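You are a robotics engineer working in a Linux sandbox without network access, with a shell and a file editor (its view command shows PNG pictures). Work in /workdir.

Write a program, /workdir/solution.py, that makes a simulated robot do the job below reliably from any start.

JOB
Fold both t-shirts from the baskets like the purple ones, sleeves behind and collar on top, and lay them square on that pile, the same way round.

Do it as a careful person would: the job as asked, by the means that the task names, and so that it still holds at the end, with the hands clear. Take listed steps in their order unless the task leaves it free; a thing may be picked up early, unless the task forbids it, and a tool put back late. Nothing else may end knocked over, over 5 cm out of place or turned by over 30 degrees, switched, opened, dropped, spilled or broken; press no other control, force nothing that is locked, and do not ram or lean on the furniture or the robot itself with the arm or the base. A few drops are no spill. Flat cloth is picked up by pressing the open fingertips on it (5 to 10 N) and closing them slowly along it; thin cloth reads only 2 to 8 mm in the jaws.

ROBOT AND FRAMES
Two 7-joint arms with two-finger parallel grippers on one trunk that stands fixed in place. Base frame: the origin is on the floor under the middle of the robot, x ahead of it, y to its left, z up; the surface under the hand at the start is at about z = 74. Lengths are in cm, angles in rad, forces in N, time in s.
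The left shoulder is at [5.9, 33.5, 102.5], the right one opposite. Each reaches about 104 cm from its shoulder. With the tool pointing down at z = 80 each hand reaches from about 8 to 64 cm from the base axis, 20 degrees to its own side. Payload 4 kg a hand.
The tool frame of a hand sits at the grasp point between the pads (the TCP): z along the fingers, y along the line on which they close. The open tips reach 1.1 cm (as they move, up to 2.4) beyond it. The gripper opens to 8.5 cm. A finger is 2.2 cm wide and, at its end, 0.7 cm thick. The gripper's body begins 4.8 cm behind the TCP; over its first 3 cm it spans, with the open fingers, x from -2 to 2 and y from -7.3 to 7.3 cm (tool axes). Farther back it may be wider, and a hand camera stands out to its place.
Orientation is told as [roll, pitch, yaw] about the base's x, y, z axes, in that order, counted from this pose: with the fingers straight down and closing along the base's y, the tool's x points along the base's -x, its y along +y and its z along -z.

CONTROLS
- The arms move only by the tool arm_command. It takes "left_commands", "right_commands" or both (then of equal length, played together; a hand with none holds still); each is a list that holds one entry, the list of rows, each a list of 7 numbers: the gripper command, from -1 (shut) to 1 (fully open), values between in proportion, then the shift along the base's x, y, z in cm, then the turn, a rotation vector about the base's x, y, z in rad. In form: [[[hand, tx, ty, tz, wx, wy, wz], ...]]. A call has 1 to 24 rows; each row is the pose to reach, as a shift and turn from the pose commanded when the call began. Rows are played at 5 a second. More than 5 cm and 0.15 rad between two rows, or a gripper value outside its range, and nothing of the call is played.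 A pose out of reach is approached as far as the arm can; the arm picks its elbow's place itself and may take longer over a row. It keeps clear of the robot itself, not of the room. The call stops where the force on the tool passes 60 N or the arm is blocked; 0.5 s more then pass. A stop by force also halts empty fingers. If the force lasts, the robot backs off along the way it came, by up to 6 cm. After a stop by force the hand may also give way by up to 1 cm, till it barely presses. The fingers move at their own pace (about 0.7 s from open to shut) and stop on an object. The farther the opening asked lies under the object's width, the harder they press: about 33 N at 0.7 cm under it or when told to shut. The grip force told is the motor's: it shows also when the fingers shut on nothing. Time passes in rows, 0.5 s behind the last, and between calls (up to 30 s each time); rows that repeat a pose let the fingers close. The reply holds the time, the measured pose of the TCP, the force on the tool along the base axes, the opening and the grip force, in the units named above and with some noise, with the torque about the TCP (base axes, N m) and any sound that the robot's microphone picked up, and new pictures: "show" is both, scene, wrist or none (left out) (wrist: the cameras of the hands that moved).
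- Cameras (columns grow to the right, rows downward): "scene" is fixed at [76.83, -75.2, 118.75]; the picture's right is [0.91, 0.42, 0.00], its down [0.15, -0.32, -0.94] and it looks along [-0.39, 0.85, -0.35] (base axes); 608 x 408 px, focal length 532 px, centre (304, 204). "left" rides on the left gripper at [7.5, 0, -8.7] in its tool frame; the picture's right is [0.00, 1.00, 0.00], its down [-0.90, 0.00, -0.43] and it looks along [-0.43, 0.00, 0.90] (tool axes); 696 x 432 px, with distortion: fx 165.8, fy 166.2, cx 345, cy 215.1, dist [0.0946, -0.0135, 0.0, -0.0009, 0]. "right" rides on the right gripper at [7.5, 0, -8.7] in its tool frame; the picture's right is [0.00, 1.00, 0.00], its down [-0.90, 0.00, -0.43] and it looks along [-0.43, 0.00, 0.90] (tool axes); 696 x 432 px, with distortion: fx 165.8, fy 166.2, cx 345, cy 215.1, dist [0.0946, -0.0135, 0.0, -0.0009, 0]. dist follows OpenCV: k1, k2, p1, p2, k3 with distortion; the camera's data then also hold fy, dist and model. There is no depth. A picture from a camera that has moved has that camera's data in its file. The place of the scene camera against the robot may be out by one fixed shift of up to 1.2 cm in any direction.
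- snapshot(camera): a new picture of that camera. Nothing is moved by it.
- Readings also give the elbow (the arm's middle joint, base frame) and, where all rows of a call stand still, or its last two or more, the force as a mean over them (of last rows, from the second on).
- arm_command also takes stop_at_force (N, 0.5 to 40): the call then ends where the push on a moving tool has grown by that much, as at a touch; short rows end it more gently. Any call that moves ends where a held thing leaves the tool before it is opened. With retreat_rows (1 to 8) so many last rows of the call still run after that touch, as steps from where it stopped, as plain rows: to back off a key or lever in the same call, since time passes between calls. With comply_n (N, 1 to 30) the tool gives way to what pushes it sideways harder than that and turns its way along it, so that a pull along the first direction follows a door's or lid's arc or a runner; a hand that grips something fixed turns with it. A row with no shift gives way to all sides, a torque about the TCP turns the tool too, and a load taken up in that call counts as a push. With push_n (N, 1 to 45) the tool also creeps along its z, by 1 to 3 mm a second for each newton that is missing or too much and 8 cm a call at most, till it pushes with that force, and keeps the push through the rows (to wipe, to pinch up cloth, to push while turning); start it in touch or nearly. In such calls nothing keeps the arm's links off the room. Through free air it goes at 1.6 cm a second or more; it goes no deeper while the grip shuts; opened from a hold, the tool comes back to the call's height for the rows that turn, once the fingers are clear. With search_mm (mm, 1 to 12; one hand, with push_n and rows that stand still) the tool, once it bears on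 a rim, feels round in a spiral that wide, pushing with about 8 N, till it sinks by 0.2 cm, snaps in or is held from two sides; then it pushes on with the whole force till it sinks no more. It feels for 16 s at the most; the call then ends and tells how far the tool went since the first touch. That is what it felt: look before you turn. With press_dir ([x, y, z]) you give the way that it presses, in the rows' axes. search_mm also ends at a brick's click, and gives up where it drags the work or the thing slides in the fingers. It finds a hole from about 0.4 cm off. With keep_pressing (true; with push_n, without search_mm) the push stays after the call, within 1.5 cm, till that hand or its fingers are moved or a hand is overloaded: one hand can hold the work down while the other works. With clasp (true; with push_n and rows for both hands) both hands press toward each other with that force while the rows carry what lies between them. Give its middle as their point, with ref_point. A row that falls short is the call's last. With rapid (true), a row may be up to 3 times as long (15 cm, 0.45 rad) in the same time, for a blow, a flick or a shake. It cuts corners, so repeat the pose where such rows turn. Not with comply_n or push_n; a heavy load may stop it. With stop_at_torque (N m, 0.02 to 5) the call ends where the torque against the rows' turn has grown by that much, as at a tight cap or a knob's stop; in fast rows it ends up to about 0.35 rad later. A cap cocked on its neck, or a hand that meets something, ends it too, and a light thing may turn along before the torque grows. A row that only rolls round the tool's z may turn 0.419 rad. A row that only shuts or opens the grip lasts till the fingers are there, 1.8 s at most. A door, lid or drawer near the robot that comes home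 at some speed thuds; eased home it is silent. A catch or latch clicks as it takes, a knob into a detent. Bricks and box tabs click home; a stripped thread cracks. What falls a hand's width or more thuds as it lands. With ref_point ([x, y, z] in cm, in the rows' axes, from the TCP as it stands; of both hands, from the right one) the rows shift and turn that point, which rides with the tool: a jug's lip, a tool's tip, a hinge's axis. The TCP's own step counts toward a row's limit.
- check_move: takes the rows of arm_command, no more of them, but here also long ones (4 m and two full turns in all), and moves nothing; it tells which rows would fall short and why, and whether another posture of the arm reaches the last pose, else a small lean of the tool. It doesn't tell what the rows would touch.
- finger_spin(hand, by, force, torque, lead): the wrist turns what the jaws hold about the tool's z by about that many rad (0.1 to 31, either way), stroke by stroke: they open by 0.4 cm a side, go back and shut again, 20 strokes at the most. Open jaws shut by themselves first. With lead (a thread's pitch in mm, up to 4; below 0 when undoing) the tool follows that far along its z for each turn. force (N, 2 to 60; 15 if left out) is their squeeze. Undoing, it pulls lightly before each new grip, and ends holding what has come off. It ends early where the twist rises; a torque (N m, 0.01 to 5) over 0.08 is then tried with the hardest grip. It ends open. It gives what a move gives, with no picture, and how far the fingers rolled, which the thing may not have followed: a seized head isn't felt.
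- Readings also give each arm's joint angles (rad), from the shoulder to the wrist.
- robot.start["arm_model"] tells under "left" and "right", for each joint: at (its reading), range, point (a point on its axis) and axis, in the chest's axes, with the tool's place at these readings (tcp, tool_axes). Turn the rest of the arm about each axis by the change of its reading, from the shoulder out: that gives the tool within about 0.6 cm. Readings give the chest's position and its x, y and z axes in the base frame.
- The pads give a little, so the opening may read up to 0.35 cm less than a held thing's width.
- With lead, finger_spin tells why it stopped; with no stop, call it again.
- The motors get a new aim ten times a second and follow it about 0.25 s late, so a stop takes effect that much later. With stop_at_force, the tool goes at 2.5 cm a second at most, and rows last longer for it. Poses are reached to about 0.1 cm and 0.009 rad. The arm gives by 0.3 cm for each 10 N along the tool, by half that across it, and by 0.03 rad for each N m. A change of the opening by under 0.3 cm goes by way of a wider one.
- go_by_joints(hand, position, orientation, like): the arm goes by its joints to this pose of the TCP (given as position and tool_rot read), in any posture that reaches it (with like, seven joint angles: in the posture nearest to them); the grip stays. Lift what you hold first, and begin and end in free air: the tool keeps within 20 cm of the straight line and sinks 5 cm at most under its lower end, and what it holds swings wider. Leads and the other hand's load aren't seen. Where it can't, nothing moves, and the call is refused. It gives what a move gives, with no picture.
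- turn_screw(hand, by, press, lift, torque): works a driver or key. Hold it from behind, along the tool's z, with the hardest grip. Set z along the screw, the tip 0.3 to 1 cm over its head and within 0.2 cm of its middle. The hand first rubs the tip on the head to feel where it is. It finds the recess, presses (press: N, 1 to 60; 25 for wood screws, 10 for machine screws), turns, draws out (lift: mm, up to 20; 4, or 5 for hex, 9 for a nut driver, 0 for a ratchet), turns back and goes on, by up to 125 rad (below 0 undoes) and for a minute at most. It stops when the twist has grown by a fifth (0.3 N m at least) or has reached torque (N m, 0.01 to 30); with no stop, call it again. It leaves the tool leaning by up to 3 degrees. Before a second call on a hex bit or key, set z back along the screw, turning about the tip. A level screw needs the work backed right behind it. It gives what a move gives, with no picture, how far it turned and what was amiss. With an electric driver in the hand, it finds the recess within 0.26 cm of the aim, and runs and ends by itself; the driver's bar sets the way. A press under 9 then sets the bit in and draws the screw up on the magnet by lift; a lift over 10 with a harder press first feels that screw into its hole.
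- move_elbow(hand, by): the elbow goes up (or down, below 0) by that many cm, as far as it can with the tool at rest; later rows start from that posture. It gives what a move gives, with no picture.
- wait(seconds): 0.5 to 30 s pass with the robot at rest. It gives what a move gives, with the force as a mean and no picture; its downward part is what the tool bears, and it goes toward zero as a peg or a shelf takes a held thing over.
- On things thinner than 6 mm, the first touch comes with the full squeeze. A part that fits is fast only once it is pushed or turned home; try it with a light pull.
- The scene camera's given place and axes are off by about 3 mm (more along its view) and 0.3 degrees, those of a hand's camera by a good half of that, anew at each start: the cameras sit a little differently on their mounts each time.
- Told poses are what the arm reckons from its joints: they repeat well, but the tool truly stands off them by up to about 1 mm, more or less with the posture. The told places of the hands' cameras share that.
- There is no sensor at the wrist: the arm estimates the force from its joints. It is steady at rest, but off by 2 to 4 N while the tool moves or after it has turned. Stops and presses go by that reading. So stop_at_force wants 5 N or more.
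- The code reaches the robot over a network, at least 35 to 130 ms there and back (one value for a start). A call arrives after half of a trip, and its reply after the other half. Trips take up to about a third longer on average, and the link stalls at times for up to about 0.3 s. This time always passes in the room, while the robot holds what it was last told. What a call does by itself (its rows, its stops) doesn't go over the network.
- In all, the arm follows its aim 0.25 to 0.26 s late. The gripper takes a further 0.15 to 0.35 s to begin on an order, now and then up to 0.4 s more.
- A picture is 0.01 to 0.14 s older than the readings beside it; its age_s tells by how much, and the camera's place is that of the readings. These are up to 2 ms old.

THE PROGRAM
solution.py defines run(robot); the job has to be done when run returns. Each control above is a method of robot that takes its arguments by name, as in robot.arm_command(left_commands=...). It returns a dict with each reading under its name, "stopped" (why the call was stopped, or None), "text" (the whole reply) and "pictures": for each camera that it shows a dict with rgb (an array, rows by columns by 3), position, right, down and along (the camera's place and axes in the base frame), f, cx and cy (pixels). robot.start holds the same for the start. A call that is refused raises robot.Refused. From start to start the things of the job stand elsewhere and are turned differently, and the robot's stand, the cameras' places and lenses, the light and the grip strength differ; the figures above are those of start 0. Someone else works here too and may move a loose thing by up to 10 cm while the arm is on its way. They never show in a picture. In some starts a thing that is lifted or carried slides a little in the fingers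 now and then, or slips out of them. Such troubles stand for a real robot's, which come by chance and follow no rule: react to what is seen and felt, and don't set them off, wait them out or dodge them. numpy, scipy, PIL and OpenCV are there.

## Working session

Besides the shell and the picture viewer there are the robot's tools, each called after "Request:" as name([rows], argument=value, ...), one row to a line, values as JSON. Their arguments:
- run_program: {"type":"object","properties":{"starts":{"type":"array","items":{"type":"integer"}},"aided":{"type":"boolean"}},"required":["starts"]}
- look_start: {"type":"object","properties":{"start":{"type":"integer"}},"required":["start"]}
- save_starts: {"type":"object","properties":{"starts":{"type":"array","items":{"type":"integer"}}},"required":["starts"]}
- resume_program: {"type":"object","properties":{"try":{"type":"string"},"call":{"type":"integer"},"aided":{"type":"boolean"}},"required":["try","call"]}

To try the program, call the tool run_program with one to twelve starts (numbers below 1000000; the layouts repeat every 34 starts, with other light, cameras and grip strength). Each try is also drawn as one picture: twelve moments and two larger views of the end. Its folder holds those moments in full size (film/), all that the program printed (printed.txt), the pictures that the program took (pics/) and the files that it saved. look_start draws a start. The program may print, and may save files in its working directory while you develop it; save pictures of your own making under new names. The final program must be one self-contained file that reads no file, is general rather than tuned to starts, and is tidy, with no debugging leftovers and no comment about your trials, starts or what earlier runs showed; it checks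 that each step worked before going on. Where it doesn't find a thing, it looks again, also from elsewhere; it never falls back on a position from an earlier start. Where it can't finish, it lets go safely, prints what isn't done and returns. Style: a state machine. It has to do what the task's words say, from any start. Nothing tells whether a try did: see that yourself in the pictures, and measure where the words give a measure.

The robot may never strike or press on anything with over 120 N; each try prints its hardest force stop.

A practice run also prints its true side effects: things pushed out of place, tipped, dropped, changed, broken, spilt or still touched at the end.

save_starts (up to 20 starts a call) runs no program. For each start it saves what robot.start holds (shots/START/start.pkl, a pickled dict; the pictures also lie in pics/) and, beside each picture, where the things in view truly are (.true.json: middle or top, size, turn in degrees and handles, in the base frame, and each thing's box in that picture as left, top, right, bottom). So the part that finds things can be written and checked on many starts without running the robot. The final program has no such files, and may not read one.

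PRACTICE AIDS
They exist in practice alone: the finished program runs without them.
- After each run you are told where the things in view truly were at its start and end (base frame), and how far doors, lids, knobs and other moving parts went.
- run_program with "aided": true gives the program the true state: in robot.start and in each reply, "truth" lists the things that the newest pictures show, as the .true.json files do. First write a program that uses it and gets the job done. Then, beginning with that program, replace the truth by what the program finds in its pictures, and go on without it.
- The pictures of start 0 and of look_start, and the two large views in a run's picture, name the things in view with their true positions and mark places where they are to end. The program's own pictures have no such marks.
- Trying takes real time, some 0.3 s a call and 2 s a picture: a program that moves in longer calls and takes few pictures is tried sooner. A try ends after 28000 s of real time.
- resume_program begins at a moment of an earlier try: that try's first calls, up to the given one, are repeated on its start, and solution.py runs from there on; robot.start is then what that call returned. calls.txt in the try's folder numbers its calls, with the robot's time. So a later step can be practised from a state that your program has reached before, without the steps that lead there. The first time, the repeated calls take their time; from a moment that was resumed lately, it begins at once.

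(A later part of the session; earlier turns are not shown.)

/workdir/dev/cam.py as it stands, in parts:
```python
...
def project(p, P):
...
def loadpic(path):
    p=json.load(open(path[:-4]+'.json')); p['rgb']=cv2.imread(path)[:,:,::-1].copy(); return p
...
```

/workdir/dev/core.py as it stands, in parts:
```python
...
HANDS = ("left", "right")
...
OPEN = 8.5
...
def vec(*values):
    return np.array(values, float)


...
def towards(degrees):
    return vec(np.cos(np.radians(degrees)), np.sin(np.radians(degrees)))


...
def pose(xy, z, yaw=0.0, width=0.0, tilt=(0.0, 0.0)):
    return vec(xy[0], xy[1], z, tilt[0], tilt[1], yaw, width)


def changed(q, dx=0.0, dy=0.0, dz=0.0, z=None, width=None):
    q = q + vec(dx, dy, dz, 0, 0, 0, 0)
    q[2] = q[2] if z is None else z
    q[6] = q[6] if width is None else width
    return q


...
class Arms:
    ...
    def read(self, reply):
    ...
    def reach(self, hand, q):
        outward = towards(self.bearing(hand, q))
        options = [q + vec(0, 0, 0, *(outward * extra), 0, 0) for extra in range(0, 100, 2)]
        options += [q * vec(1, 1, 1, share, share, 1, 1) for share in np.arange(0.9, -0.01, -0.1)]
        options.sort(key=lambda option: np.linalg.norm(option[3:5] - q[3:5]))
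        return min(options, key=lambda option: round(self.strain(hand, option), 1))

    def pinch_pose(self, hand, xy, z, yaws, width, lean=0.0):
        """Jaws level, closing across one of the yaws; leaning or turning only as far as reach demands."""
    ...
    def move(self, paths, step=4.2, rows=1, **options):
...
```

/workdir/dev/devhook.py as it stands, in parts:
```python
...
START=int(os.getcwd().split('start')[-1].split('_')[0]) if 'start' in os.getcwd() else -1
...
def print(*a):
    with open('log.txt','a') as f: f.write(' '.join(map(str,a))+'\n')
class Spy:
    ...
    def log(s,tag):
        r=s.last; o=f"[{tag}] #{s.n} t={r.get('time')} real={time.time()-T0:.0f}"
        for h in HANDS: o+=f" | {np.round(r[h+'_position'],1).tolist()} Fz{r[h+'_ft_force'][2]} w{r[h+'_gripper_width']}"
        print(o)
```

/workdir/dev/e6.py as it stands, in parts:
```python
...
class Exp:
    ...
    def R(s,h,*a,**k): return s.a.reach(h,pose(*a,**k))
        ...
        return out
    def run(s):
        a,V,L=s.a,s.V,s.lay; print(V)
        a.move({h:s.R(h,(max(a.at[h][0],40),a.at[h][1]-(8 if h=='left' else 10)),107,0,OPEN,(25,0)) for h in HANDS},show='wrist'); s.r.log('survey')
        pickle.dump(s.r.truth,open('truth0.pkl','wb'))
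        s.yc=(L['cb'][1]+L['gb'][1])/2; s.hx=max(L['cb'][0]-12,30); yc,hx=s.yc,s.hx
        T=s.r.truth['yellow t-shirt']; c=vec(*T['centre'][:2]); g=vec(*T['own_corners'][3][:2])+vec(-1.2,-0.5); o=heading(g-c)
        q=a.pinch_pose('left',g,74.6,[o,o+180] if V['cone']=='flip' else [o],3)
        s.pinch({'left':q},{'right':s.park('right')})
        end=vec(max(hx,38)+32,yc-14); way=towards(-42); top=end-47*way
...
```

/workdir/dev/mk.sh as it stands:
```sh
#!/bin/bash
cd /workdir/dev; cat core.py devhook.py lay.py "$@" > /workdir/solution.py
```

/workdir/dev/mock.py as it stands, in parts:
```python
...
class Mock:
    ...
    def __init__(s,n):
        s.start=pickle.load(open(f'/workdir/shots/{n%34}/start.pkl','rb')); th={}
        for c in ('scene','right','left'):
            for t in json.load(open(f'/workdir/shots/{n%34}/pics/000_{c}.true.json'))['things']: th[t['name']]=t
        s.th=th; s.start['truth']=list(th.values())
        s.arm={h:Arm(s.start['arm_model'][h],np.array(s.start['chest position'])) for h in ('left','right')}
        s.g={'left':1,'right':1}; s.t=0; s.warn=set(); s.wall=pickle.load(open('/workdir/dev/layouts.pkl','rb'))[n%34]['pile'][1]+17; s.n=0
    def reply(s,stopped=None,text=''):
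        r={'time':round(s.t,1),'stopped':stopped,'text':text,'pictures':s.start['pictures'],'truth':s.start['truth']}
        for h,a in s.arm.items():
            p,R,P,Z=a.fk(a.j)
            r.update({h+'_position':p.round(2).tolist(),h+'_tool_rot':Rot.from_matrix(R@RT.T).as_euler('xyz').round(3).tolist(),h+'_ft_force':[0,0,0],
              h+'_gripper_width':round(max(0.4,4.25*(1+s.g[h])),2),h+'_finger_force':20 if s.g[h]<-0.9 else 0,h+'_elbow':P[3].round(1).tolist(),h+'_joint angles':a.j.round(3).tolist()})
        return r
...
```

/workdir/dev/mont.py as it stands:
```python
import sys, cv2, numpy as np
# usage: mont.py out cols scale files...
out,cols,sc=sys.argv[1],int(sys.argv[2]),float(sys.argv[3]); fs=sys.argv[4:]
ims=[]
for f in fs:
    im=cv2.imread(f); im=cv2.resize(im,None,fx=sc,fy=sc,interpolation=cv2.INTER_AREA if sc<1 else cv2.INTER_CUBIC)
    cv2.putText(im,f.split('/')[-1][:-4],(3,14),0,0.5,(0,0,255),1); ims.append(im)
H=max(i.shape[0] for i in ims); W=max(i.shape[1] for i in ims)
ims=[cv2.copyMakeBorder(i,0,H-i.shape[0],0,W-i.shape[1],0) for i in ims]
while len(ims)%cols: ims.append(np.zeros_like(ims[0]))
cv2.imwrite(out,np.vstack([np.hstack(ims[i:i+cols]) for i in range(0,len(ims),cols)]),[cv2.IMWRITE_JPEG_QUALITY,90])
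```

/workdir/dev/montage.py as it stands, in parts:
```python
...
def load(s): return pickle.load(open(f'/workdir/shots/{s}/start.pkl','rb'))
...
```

View /workdir/view/a.jpg

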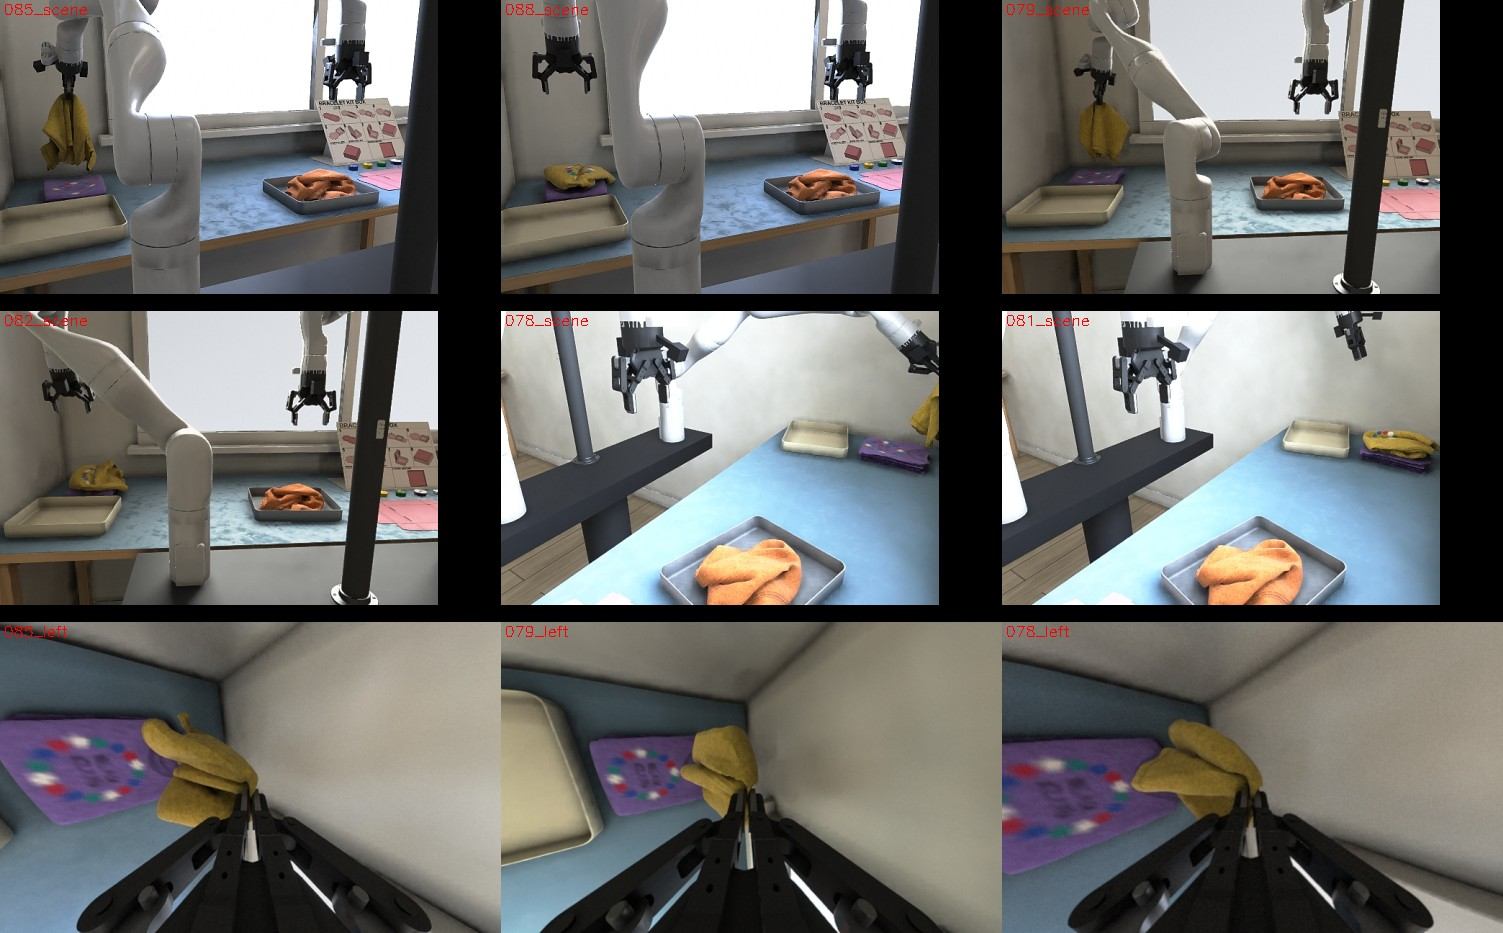

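```bash
cd /workdir; python3 - <<'E'
s=open('dev/e6.py').read()
i=s.index('    def run(s):')
open('dev/exp.py','w').write(s[:i])
E
cat > dev/e7.py <<'E'
def run(robot):
    s=Exp(robot,{}); a=s.a; L=s.lay
    try:
        a.move({h:s.R(h,(max(a.at[h][0],40),a.at[h][1]-(8 if h=='left' else 10)),107,0,OPEN,(25,0)) for h in HANDS},show='wrist'); s.r.log('survey')
        P=vec(*s.r.truth.get('pile0',{'centre':[L['cb'][0]+29,L['pile'][1]]})['centre'][:2]); print(P)
        q=a.pinch_pose('left',P+(0,12.5),75.2,[90] if START%34==4 else [0],6 if START%34==4 else 0); print(q)
        a.move({'left':[a.reach('left',changed(q,z=90)),q]}); s.r.log('beside')
        for k in range(5):
            try: a.move({'left':changed(a.at['left'],dy=-4)},stop_at_force=15,show='wrist')
            except Trouble as e: print(e); break
            print(a.reply['left_ft_force'],[(t['centre'],t['yaw']) for n,t in s.r.truth.items() if 'pile' in n])
        a.move({'left':[changed(a.at['left'],dy=2),changed(a.at['left'],dy=2,z=90),s.R('left',P+(-20,-10),106,0,OPEN,(25,0))]},show='wrist')
        print([(t['centre'],t['yaw']) for n,t in s.r.truth.items() if 'pile' in n])
        for d in (100,102,104,105,106):
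            q=pose(a.shoulder['right'][:2]+towards(25)*d,101,25,0,towards(25)*84)
            try: a.move({'right':q}); print(d,a.at['right'].round(1),a.reply['right_joint angles'],a.reply['time'])
            except Trouble as e: print(d,e,a.at['right'].round(1)); break
    except Exception: print(traceback.format_exc()[-900:])
E
dev/mk.sh exp.py e7.py; python3 dev/mock.py 4 8 | cut -c1-300
```

```text
4 t 23 calls 13 ['call 2: wall']
8 t 23 calls 13 []
```

Request:
run_program(starts=[344,348], aided=true)

```text
start 344: the program ran to its end; ended at 9 s after 2 calls; force stops 1, the hardest at 60 N; side effects: none; picture: runs/013_start344/film.png
truly, at the start (base frame, cm): yellow t-shirt middle [39.0, 36.3, 77.0], its own corners (two of the hem, then the upper outer ends) [[37.3, 37.2, 74.5], [40.2, 31.1, 74.5], [42.0, 27.3, 74.9], [33.1, 44.2, 74.5]], the middle of its top edge [38.0, 24.8, 74.5], 24% lying open; orange t-shirt middle [50.0, -33.0, 77.0], its own corners (two of the hem, then the upper outer ends) [[51.6, -34.2, 74.5], [49.4, -27.7, 74.5], [48.1, -23.7, 74.9], [55.0, -41.5, 74.5]], the middle of its top edge [52.3, -21.8, 74.5], 23% lying open; cream basket middle [39.6, 34.6, 76.0], turned -95.0 degrees; grey basket middle [49.6, -31.3, 76.0], turned -102.0 degrees; folded purple t-shirt middle [69.5, 34.6, 77.1], turned -89.0 degrees; folded purple t-shirt middle [70.5, 35.0, 75.0], turned -91.0 degrees
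truly, at the end (base frame, cm): yellow t-shirt middle [39.0, 36.3, 77.0], its own corners (two of the hem, then the upper outer ends) [[37.3, 37.2, 74.5], [40.2, 31.1, 74.5], [42.0, 27.3, 74.9], [33.1, 44.2, 74.5]], the middle of its top edge [38.0, 24.8, 74.5], 24% lying open; orange t-shirt middle [50.0, -33.0, 77.0], its own corners (two of the hem, then the upper outer ends) [[51.6, -34.2, 74.5], [49.4, -27.7, 74.5], [48.1, -23.7, 74.9], [55.0, -41.5, 74.5]], the middle of its top edge [52.3, -21.8, 74.5], 23% lying open; folded purple t-shirt middle [69.5, 34.6, 77.1], turned -89.0 degrees; folded purple t-shirt middle [70.5, 35.0, 75.0], turned -91.0 degrees; cream basket middle [39.6, 34.6, 76.0], turned -95.0 degrees; grey basket middle [49.6, -31.3, 76.0], turned -102.0 degrees

start 348: the program ran to its end; ended at 32 s after 13 calls; force stops 0; side effects: club pile was pushed out of place; picture: runs/013_start348/film.png
truly, at the start (base frame, cm): yellow t-shirt middle [59.6, 65.6, 77.0], its own corners (two of the hem, then the upper outer ends) [[57.8, 66.4, 74.5], [61.2, 60.6, 74.5], [63.4, 56.9, 74.9], [53.1, 73.0, 74.5]], the middle of its top edge [59.6, 54.1, 74.5], 24% lying open; orange t-shirt middle [72.2, -6.8, 77.0], its own corners (two of the hem, then the upper outer ends) [[74.0, -7.6, 74.5], [70.8, -1.7, 74.5], [68.8, 2.0, 74.9], [78.6, -14.3, 74.5]], the middle of its top edge [72.6, 4.7, 74.5], 24% lying open; cream basket middle [60.3, 64.0, 76.0], turned -90.0 degrees; grey basket middle [71.6, -5.2, 76.0], turned -92.0 degrees
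truly, at the end (base frame, cm): yellow t-shirt middle [59.6, 65.6, 77.0], its own corners (two of the hem, then the upper outer ends) [[57.8, 66.4, 74.5], [61.2, 60.6, 74.5], [63.4, 56.9, 74.9], [53.1, 73.0, 74.5]], the middle of its top edge [59.6, 54.1, 74.5], 24% lying open; orange t-shirt middle [72.2, -6.8, 77.0], its own corners (two of the hem, then the upper outer ends) [[74.0, -7.6, 74.5], [70.8, -1.7, 74.5], [68.8, 2.0, 74.9], [78.6, -14.3, 74.5]], the middle of its top edge [72.6, 4.7, 74.5], 24% lying open; cream basket middle [60.3, 64.0, 76.0], turned -90.0 degrees; folded purple t-shirt middle [93.5, 47.6, 77.1], turned -61.0 degrees; folded purple t-shirt middle [93.9, 48.4, 75.0], turned -64.0 degrees; grey basket middle [71.6, -5.2, 76.0], turned -92.0 degrees
```

```bash
cd /workdir; cat runs/013_*/log.txt | cut -c1-250; python3 dev/mont.py view/a.jpg 2 1.0 $(ls runs/013_start344/pics/*left.png | sed -n '2p;$p') $(ls runs/013_start348/pics/*left.png | sed -n '2p;$p')
```

```text
[survey] #1 t=5.2 real=6 | [44.5, 21.6, 109.2] Fz0.1 w8.52 | [44.0, -19.4, 109.3] Fz-3.1 w8.52
[70.5 35. ]
[70.5 47.5 75.2  0.   0.  90.   6. ]
Traceback (most recent call last):
  File "solution.py", line 246, in run
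    a.move({'left':[a.reach('left',changed(q,z=90)),q]}); s.r.log('beside')
    ~~~~~~^^^^^^^^^^^^^^^^^^^^^^^^^^^^^^^^^^^^^^^^^^^^^^
  File "solution.py", line 138, in move
    raise Trouble(reply["stopped"] or "a pose was out of reach " + str([l[:200] for l in reply['text'].split('\n') if 'short' in l][:2]))
<run_path>.Trouble: stopped in row 15 (left hand): the force on the tool passed its limit at 60 N (the readings are from after the stop); the commanded pose is now the measured one

[survey] #1 t=5.2 real=6 | [41.7, 37.2, 109.2] Fz2.6 w8.53 | [39.0, -5.6, 109.2] Fz0.8 w8.53
[89.3 64.5]
[89.3        77.         75.2        56.13404192  9.89794613 10.
  0.        ]
[beside] #2 t=9.7 real=10 | [87.5, 76.7, 77.4] Fz12.3 w0.0 | [39.0, -5.5, 109.2] Fz-0.8 w8.53
[-1.9, 3.1, 1.9] [([91.0, 62.4, 75.0], -87.0), ([89.9, 61.4, 76.2], -85.0)]
[-1.7, 2.2, 6.4] [([90.6, 58.0, 75.9], -79.0), ([89.9, 61.4, 76.2], -85.0)]
[0.0, 2.5, 4.2] [([92.3, 56.2, 75.0], -74.0), ([91.5, 54.8, 76.2], -72.0)]
[0.5, 5.1, 5.9] [([93.0, 52.4, 75.0], -69.0), ([92.4, 51.3, 76.8], -67.0)]
[-2.1, 1.6, 6.3] [([93.9, 48.4, 75.0], -64.0), ([93.5, 47.6, 77.1], -61.0)]
[([93.9, 48.4, 75.0], -64.0), ([93.5, 47.6, 77.1], -61.0)]
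100 [ 97.1   8.9 101.   76.2  35.4  25.1   0. ] [0.562, 1.194, 0.382, 0.862, 0.154, -0.37, -0.492] 28.4
102 [ 98.8   9.7 101.   76.2  35.3  24.9   0. ] [0.536, 1.248, 0.358, 0.719, 0.18, -0.288, -0.508] 29.2
104 [100.7  10.6 101.1  76.2  35.3  24.9   0. ] [0.496, 1.321, 0.3, 0.527, 0.25, -0.176, -0.532] 30.0
105 [101.6  11.1 100.9  75.9  35.9  25.    0. ] [0.459, 1.372, 0.185, 0.4, 0.372, -0.106, -0.555] 31.5
106 [102.5  11.4 101.1  76.2  35.4  25.2   0. ] [0.419, 1.452, -0.108, 0.213, 0.585, 0.012, -0.475] 32.3
```

View /workdir/view/a.jpg

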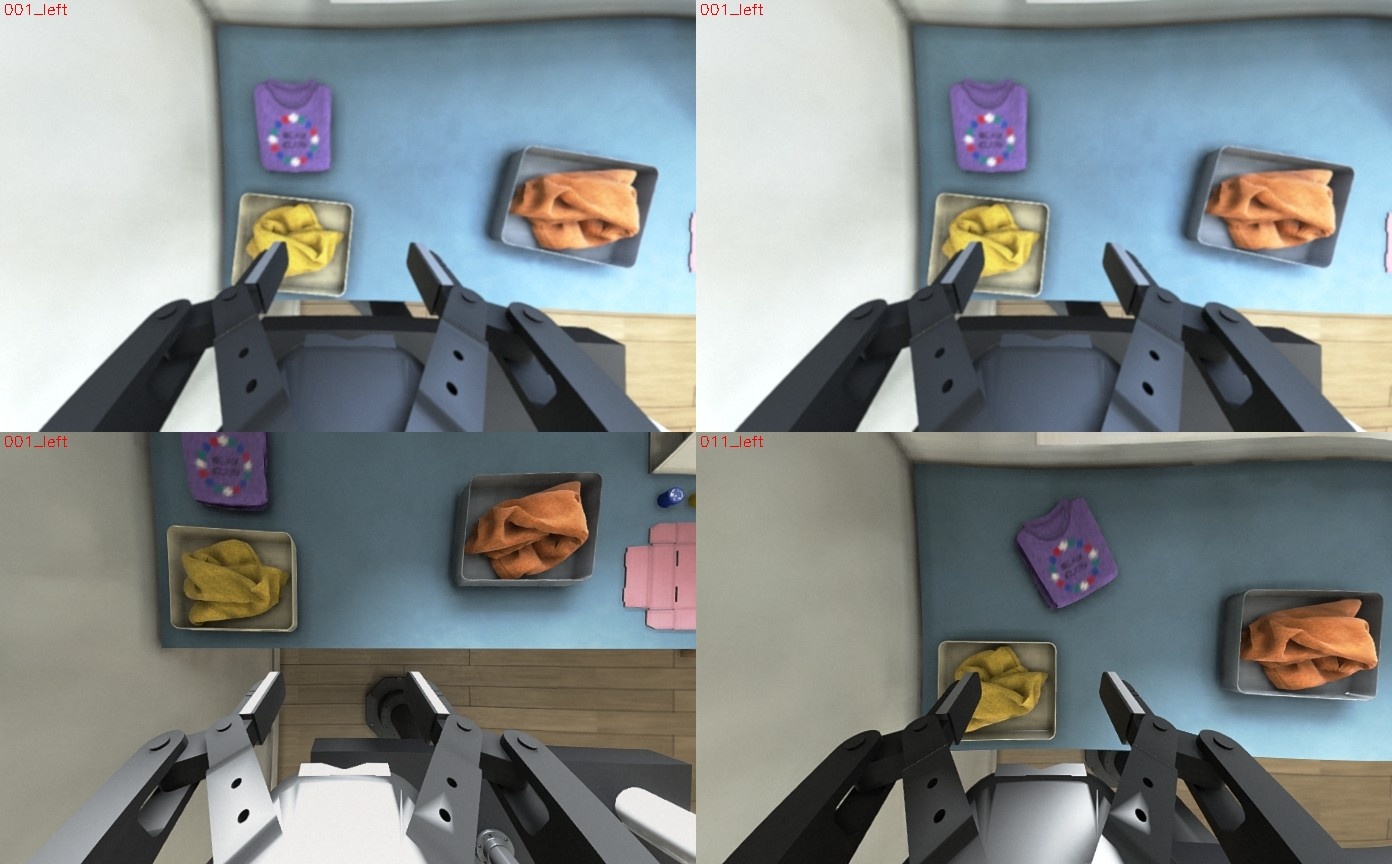

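```bash
cd /workdir; python3 - <<'E'
import cv2,numpy as np,glob
def crop(s,k):
    f=sorted(glob.glob(f'runs/012_start{s}/o_{k}.png'))[0]; im=cv2.imread(f)[30:226,50:206]; im=cv2.resize(im,None,fx=2,fy=2,interpolation=cv2.INTER_CUBIC); cv2.putText(im,f'{s} {k}',(3,14),0,0.5,(0,0,255),1); return im
L=[(362,'3flat'),(362,'4left'),(373,'4left'),(364,'4right'),(364,'5len'),(355,'4right'),(355,'5len'),(359,'4right'),(359,'5len'),(365,'4left')]
ims=[crop(*l) for l in L]
cv2.imwrite('view/a.jpg',np.vstack([np.hstack(ims[:5]),np.hstack(ims[5:])]),[1,92])
E
grep -h "^top\|^strip\|^pack\|^half" runs/012_start{362,373,364,355,359}/log.txt | sed 's/np.float64//g' | sed -E 's/([0-9]\.[0-9])[0-9]+/\1/g'; grep -h pinch runs/012_start{362,364}/log.txt | cut -c1-150
```

```text
half 14.2
top 42.9 edge {'left': ((18.5), (15.5)), 'right': ((18.7), (14.7))}
half 14.2
top 42.0 edge {'left': ((20.2), (16.2)), 'right': ((18.7), (15.0))}
half 14.6
top 41.2 edge {'left': ((19.0), (15.8)), 'right': ((18.6), (15.1))}
strip 0.7 41.4 -0.0 10.1
pack 18.7 40.9 0.3 19.0
half 13.5
top 42.6 edge {'left': ((18.3), (16.0)), 'right': ((23.3), (13.9))}
strip 1.7 42.8 1.5 11.5
pack 20.3 41.9 0.8 20.7
half 14.4
top 43.0 edge {'left': ((22.6), (15.6)), 'right': ((17.6), (14.6))}
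strip 1.5 43.0 0.0 9.3
pack 21.0 41.7 0.7 19.7
[pinch] #4 t=13.5 real=67 | [33.4, 44.6, 77.3] Fz7.8 w0.48 | [35.1, -39.7, 105.4] Fz0.0 w8.51
[pinch] #12 t=38.7 real=272 | [48.2, 16.8, 76.7] Fz6.3 w0.25 | [70.5, -14.0, 77.0] Fz6.9 w0.2
[pinch] #19 t=58.2 real=405 | [33.1, 6.1, 76.6] Fz9.3 w0.25 | [37.0, -22.1, 76.7] Fz7.9 w0.25
[pinch] #26 t=78.5 real=534 | [60.7, 16.1, 77.0] Fz6.4 w0.39 | [32.1, 13.3, 76.6] Fz7.1 w0.31
[pinch] #32 t=98.4 real=665 | [32.1, -15.0, 76.6] Fz6.2 w0.25 | [60.7, -18.7, 76.8] Fz7.3 w0.67
[pinch] #4 t=13.1 real=63 | [43.1, 56.0, 77.2] Fz7.4 w0.48 | [39.9, -26.8, 105.4] Fz0.6 w8.51
[pinch] #12 t=43.0 real=338 | [50.5, 28.7, 76.7] Fz6.9 w0.24 | [71.8, -1.5, 77.0] Fz6.9 w0.44
[pinch] #19 t=68.0 real=527 | [45.9, 19.4, 76.6] Fz6.1 w0.29 | [48.2, -8.7, 76.6] Fz7.3 w0.4
[pinch] #27 t=89.5 real=652 | [69.6, 28.4, 76.9] Fz7.7 w0.33 | [39.9, -26.9, 105.4] Fz-0.9 w8.51
[pinch] #33 t=105.3 real=759 | [42.7, 25.8, 76.6] Fz5.6 w0.4 | [39.9, -26.9, 105.4] Fz0.6 w8.51
[pinch] #40 t=117.8 real=824 | [39.9, 41.0, 105.3] Fz-1.8 w8.51 | [68.9, -7.0, 76.9] Fz7.1 w0.44
[pinch] #46 t=129.7 real=917 | [39.9, 41.2, 105.5] Fz-1.8 w8.51 | [42.1, -3.0, 76.6] Fz1.1 w0.0
[pinch] #53 t=145.5 real=985 | [42.2, 18.9, 77.0] Fz6.4 w0.33 | [41.9, 3.1, 77.0] Fz6.7 w0.2
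[pinch] #59 t=163.2 real=1091 | [60.3, 11.1, 77.0] Fz7.0 w0.35 | [39.9, -26.9, 105.4] Fz1.1 w8.51
```

View /workdir/view/a.jpg

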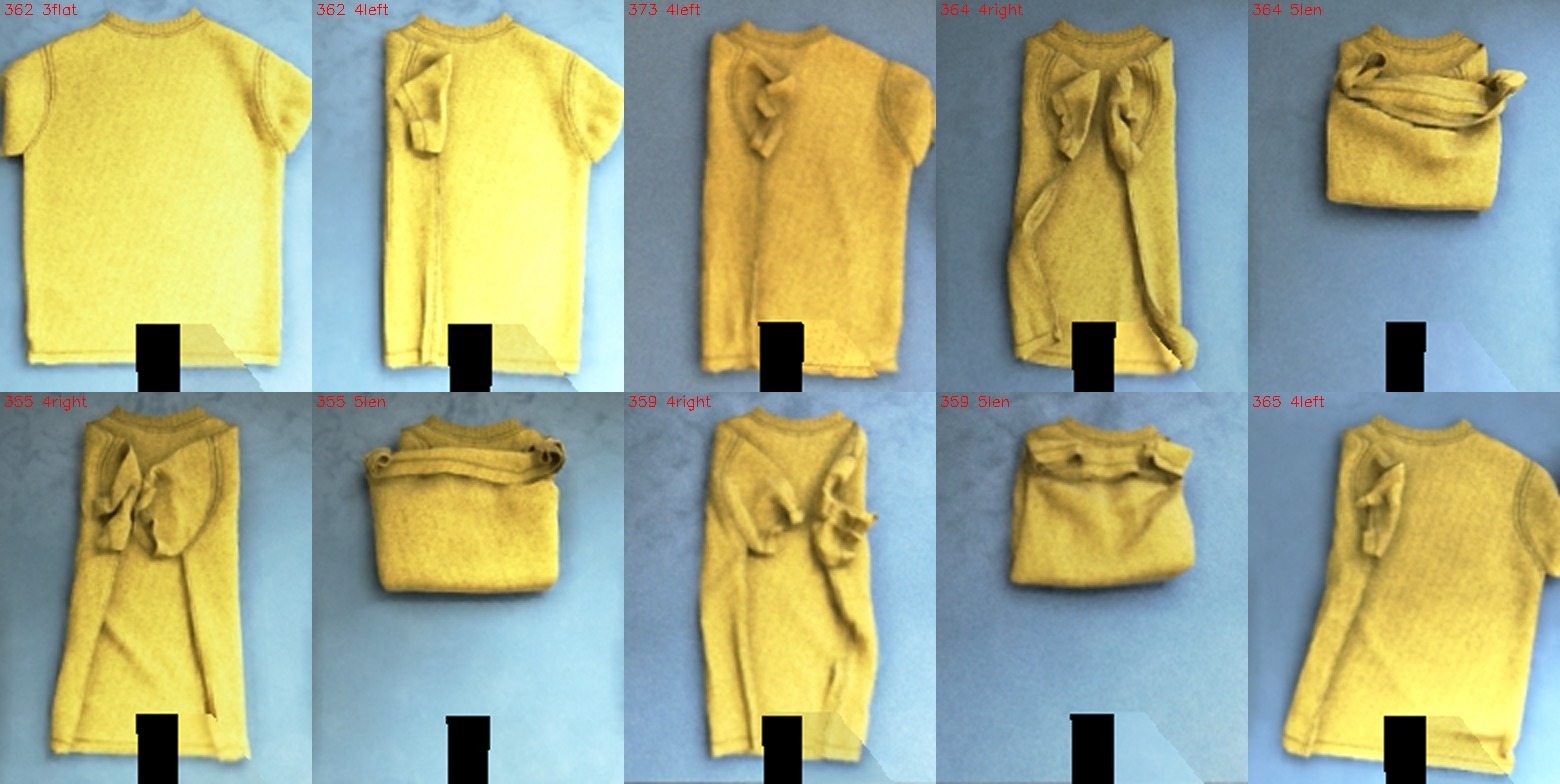

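```bash
cd /workdir; grep -h -A1 "4left\|4right\|5len\|3flat" runs/012_start{362,355,359}/log.txt | grep -o "top [0-9.]*" | tr '\n' ' '; python3 - <<'E'
import pickle,numpy as np,json,glob
L=pickle.load(open('/workdir/dev/layouts.pkl','rb'))
T={}
for n in range(34):
    th={}
    for m in (n,n+34):
      for f in glob.glob(f'/workdir/shots/{m}/pics/*.true.json'):
        for t in json.load(open(f))['things']: th[t['name']]=t
    for f in glob.glob('/workdir/runs/012_*/truth0.pkl'):
        if int(f.split('start')[1].split('/')[0])%34==n: th.update({t['name']:t for t in pickle.load(open(f,'rb')).values()})
    l=L[n]; o={}
    for k,nm,a in (('cb','cream basket','ca'),('gb','grey basket','ga')):
        o[k]=(*th[nm]['centre'][:2],th[nm]['yaw']) if nm in th else (*np.round(l[k],1).tolist(),round((float(np.degrees(l[a]))%180)-180))
    px=th['folded purple t-shirt']['centre'][0] if 'folded purple t-shirt' in th else l['pile'][0]+1.8
    px=round((px-4.5)/5)*5+4.5; py=round((l['pile'][1]-4.5)/5)*5+4.5
    o['pile']=(px,py); o['x0']=px-45.5; T[n]=o
    def poly(c):
        a=np.radians(c[2]); u=np.array([np.cos(a),np.sin(a)]); v=np.array([-u[1],u[0]]); t=np.linspace(-1,1,40)[:,None]
        P=np.vstack([14*u*s+11.75*v*t for s in (1,-1)]+[14*u*t+11.75*v*s for s in (1,-1)]); P=P[np.abs(P@u)+np.abs(P@v)<24.8]; return P+c[:2]
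    C,G=poly(o['cb']),poly(o['gb']); x0=o['x0']
    def gap(a,b):
        l=[p[1] for p in C if a<=p[0]-x0<=b]+([py-9.5] if b>34 else []); r=[p[1] for p in G if a<=p[0]-x0<=b]
        return min(l or [99]),max(r or [-99])
    s,bd=gap(5,21),gap(2,45)
    print(n,x0,'pile',py,'sleeve %.0f %.0f =%.0f'%(*s,s[0]-s[1]),'body %.0f %.0f =%.0f'%(*bd,bd[0]-bd[1]),'cream far %.0f'%(C[:,0].max()-x0),'grey x %.0f-%.0f'%(G[:,0].min()-x0,G[:,0].max()-x0))
pickle.dump(T,open('/workdir/dev/lay2.pkl','wb'))
open('/workdir/dev/lay.py','w').write('LAYOUT='+repr(T).replace('np.float64','')+'\n')
E
```

```text
top 78.2 top 78.1 top 77.1 top 77.4 top 77.3 top 79.4 top 77.2 top 77.2 top 78.0 top 78.9 0 39.0 pile 49.5 sleeve 39 1 =39 body 39 1 =39 cream far 26 grey x 9-38
1 39.0 pile 39.5 sleeve 27 -19 =46 body 27 -11 =38 cream far 31 grey x 18-45
2 44.0 pile 34.5 sleeve 19 -23 =42 body 18 -22 =41 cream far 30 grey x 3-29
3 44.0 pile 34.5 sleeve 22 -18 =41 body 22 -18 =40 cream far 29 grey x 10-39
4 24.0 pile 34.5 sleeve 20 -15 =36 body 20 -15 =35 cream far 28 grey x 11-40
5 34.0 pile 34.5 sleeve 24 -22 =46 body 24 -21 =45 cream far 29 grey x 11-35
6 44.0 pile 59.5 sleeve 47 8 =40 body 47 9 =38 cream far 28 grey x 12-37
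7 19.0 pile 64.5 sleeve 57 21 =36 body 55 21 =34 cream far 32 grey x 5-29
8 39.0 pile 64.5 sleeve 50 -1 =51 body 50 9 =41 cream far 33 grey x 20-45
9 39.0 pile 29.5 sleeve 19 -28 =47 body 19 -17 =36 cream far 32 grey x 14-47
10 44.0 pile 49.5 sleeve 33 -1 =34 body 33 -1 =34 cream far 31 grey x 2-31
11 24.0 pile 34.5 sleeve 22 -21 =43 body 22 -14 =37 cream far 31 grey x 17-48
12 29.0 pile 49.5 sleeve 37 -5 =41 body 36 -4 =41 cream far 29 grey x 9-33
13 39.0 pile 59.5 sleeve 47 3 =43 body 46 5 =41 cream far 31 grey x 14-40
14 39.0 pile 39.5 sleeve 28 -25 =53 body 28 -8 =36 cream far 29 grey x 18-49
15 19.0 pile 69.5 sleeve 57 13 =44 body 57 13 =44 cream far 32 grey x 13-38
16 34.0 pile 59.5 sleeve 45 11 =34 body 45 11 =34 cream far 30 grey x 13-40
17 44.0 pile 54.5 sleeve 42 -99 =141 body 42 2 =41 cream far 28 grey x 21-53
18 44.0 pile 49.5 sleeve 38 -99 =137 body 37 -12 =49 cream far 34 grey x 29-54
19 39.0 pile 59.5 sleeve 45 -12 =57 body 45 -3 =48 cream far 31 grey x 16-46
20 39.0 pile 39.5 sleeve 26 -19 =46 body 26 -13 =40 cream far 31 grey x 16-47
21 44.0 pile 44.5 sleeve 30 -99 =129 body 29 -18 =47 cream far 30 grey x 21-51
22 24.0 pile 34.5 sleeve 22 -25 =48 body 22 -25 =48 cream far 30 grey x 12-38
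23 24.0 pile 34.5 sleeve 22 -17 =39 body 22 -17 =39 cream far 27 grey x 5-30
24 34.0 pile 44.5 sleeve 33 -11 =45 body 33 -11 =45 cream far 30 grey x 2-26
25 39.0 pile 39.5 sleeve 26 -25 =51 body 26 -16 =42 cream far 30 grey x 20-52
26 34.0 pile 64.5 sleeve 48 11 =38 body 48 11 =38 cream far 32 grey x 5-34
27 44.0 pile 34.5 sleeve 19 -99 =118 body 18 -22 =40 cream far 31 grey x 22-54
28 34.0 pile 34.5 sleeve 21 -11 =33 body 21 -11 =32 cream far 31 grey x 7-38
29 29.0 pile 39.5 sleeve 26 -33 =59 body 26 -21 =47 cream far 28 grey x 15-47
30 14.0 pile 79.5 sleeve 63 24 =39 body 63 24 =39 cream far 36 grey x 14-38
31 24.0 pile 34.5 sleeve 20 -23 =43 body 20 -23 =43 cream far 29 grey x 6-34
32 44.0 pile 54.5 sleeve 41 -4 =45 body 41 -1 =41 cream far 27 grey x 14-43
33 24.0 pile 34.5 sleeve 21 -27 =47 body 20 -24 =44 cream far 32 grey x 8-39
```

```bash
cd /workdir; cat > /tmp/a.py <<'E'
import sys,glob; sys.path.insert(0,'/workdir/dev')
from cam import *
LAY=pickle.load(open('dev/lay2.pkl','rb'))
poly=np.array([(20,432),(145,295),(195,282),(228,268),(262,226),(298,226),(298,270),(276,312),(345,305)]); poly=np.vstack([poly,(poly*[-1,1]+[690,0])[::-1]])
gm=np.zeros((432,696),np.uint8); cv2.fillPoly(gm,[poly],1)
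g=np.random.default_rng(0).uniform(-1,1,(900,3)); tiles=[]
for d in sorted(glob.glob('runs/012_*')):
    n=int(d.split('start')[1])%34; L=LAY[n]; th=pickle.load(open(d+'/truth0.pkl','rb'))
    fl=sorted(glob.glob(d+'/pics/*left.png')); fr=sorted(glob.glob(d+'/pics/*right.png'))
    def samp(f,P):
        p=loadpic(f); hsv=cv2.cvtColor(cv2.GaussianBlur(p['rgb'],(0,0),0.8),cv2.COLOR_RGB2HSV)
        uv=project(p,P).round().astype(int); ok=(uv[:,0]>=0)&(uv[:,0]<696)&(uv[:,1]>=0)&(uv[:,1]<432); uv=uv[ok]; uv=uv[gm[uv[:,1],uv[:,0]]==0]
        s=hsv[uv[:,1],uv[:,0]]
        return '       -       ' if len(s)<10 else ' '.join('%3d-%3d'%tuple(np.percentile(s[:,k],[3,97])) for k in range(2))
    yc=(L['cb'][1]+L['gb'][1])/2
    def box(c,a,b,z):
        t=np.radians(c[2]); return np.array([c[0],c[1],z])+g[:,:1]*a*[np.cos(t),np.sin(t),0]+g[:,1:2]*b*[-np.sin(t),np.cos(t),0]
    G=box(L['gb'],13.5,11.2,77.5); G=G[(np.abs(g[:,0])>.93)|(np.abs(g[:,1])>.93)]
    print(n,'Y',samp(fl[1],np.array([*th['yellow t-shirt']['centre'][:2],78])+g*[5,5,0]),'|O',samp(fr[1],np.array([*th['orange t-shirt']['centre'][:2],78])+g*[5,5,0]),'|Cr',samp(fl[2],box(L['cb'],13,11,77)),'|Gr',samp(fr[1],G),'|T',samp(fl[1],np.array([L['x0']+25,yc,74])+g*[22,12,0]),'|P',samp(fl[2],np.array([L['pile'][0]+7,L['pile'][1],78])+g*[3,7,0]),'|Fl',samp(fr[2],np.array([L['x0']-3,yc,74])+g*[2,25,0]))
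    tiles+= [cv2.resize(cv2.imread(f),None,fx=.55,fy=.55,interpolation=cv2.INTER_AREA)[:170] for f in (fl[1],fr[1])]
cv2.imwrite('view/a.jpg',np.vstack([np.hstack(tiles[i:i+4]) for i in range(0,24,4)]),[1,90])
E
python3 /tmp/a.py
```

```text
5 Y  23- 27 146-167 |O  10- 19 117-178 |Cr  27- 37  19- 43 |Gr   0-169   5- 47 |T  93-104  67- 94 |P 128-129  94-107 |Fl   0-135   0- 72
15 Y  21- 22 160-192 |O  11- 26 102-177 |Cr  22- 26  55- 67 |Gr  10- 93   2- 47 |T  97-101  62- 79 |P 103-137  50- 95 |Fl   0-115   0- 21
17 Y  23- 24 153-172 |O  10- 18 111-177 |Cr  27- 31  38- 45 |Gr   0-122   0- 91 |T  98-103  70- 96 |P 129-131  87- 99 |Fl  18-111  10- 60
19 Y  21- 22 154-176 |O   9- 18 118-179 |Cr  20- 24  38- 64 |Gr   0-150   8- 53 |T  99-105  70- 86 |P 135-138  82- 96 |Fl  15-120  14- 61
20 Y  21- 23 154-176 |O   9- 20 107-186 |Cr  19- 24  39- 55 |Gr   0-175   9- 62 |T 101-106  63- 87 |P 131-133  93-105 |Fl   0-165   0- 75
21 Y  20- 21 170-187 |O   9- 21  79-182 |Cr  19- 21  74- 82 |Gr   8-164   9- 60 |T  97-103  46- 78 |P 140-142  70- 84 |Fl   0-120   0- 79
22 Y  22- 26 153-187 |O  10- 22  89-177 |Cr  24- 30  24- 57 |Gr   0-150   6- 43 |T  98-103  58- 85 |P 103-133  61- 95 |Fl   6-135   3- 68
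24 Y  21- 22 162-185 |O   9- 24  72-170 |Cr  20- 23  55- 65 |Gr   0-151   9- 61 |T 102-105  69- 90 |P 133-135  86- 98 |Fl  15-128   9- 64
25 Y  22- 24 149-170 |O  10- 11 144-175 |Cr  22- 29  24- 53 |Gr  10-170   5-106 |T 101-106  86- 98 |P 131-132  89-101 |Fl  14-120  12- 57
29 Y  22- 24 156-183 |O   9- 30  36-183 |Cr  24- 29  45- 65 |Gr   5-111  17-100 |T  96-102  50- 88 |P  96-136  50- 92 |Fl  18-108  12- 63
31 Y  20- 22 165-190 |O  10- 21 100-173 |Cr  20- 22  62- 71 |Gr   0-147   4- 70 |T  99-103  53- 77 |P  97-138  44- 92 |Fl   0-150   0- 89
33 Y  19- 21 166-190 |O   9- 12 150-181 |Cr  16- 20  66- 85 |Gr   0-174   6- 48 |T 103-106  54- 74 |P  98-143  30- 91 |Fl   0-170   9- 90
```

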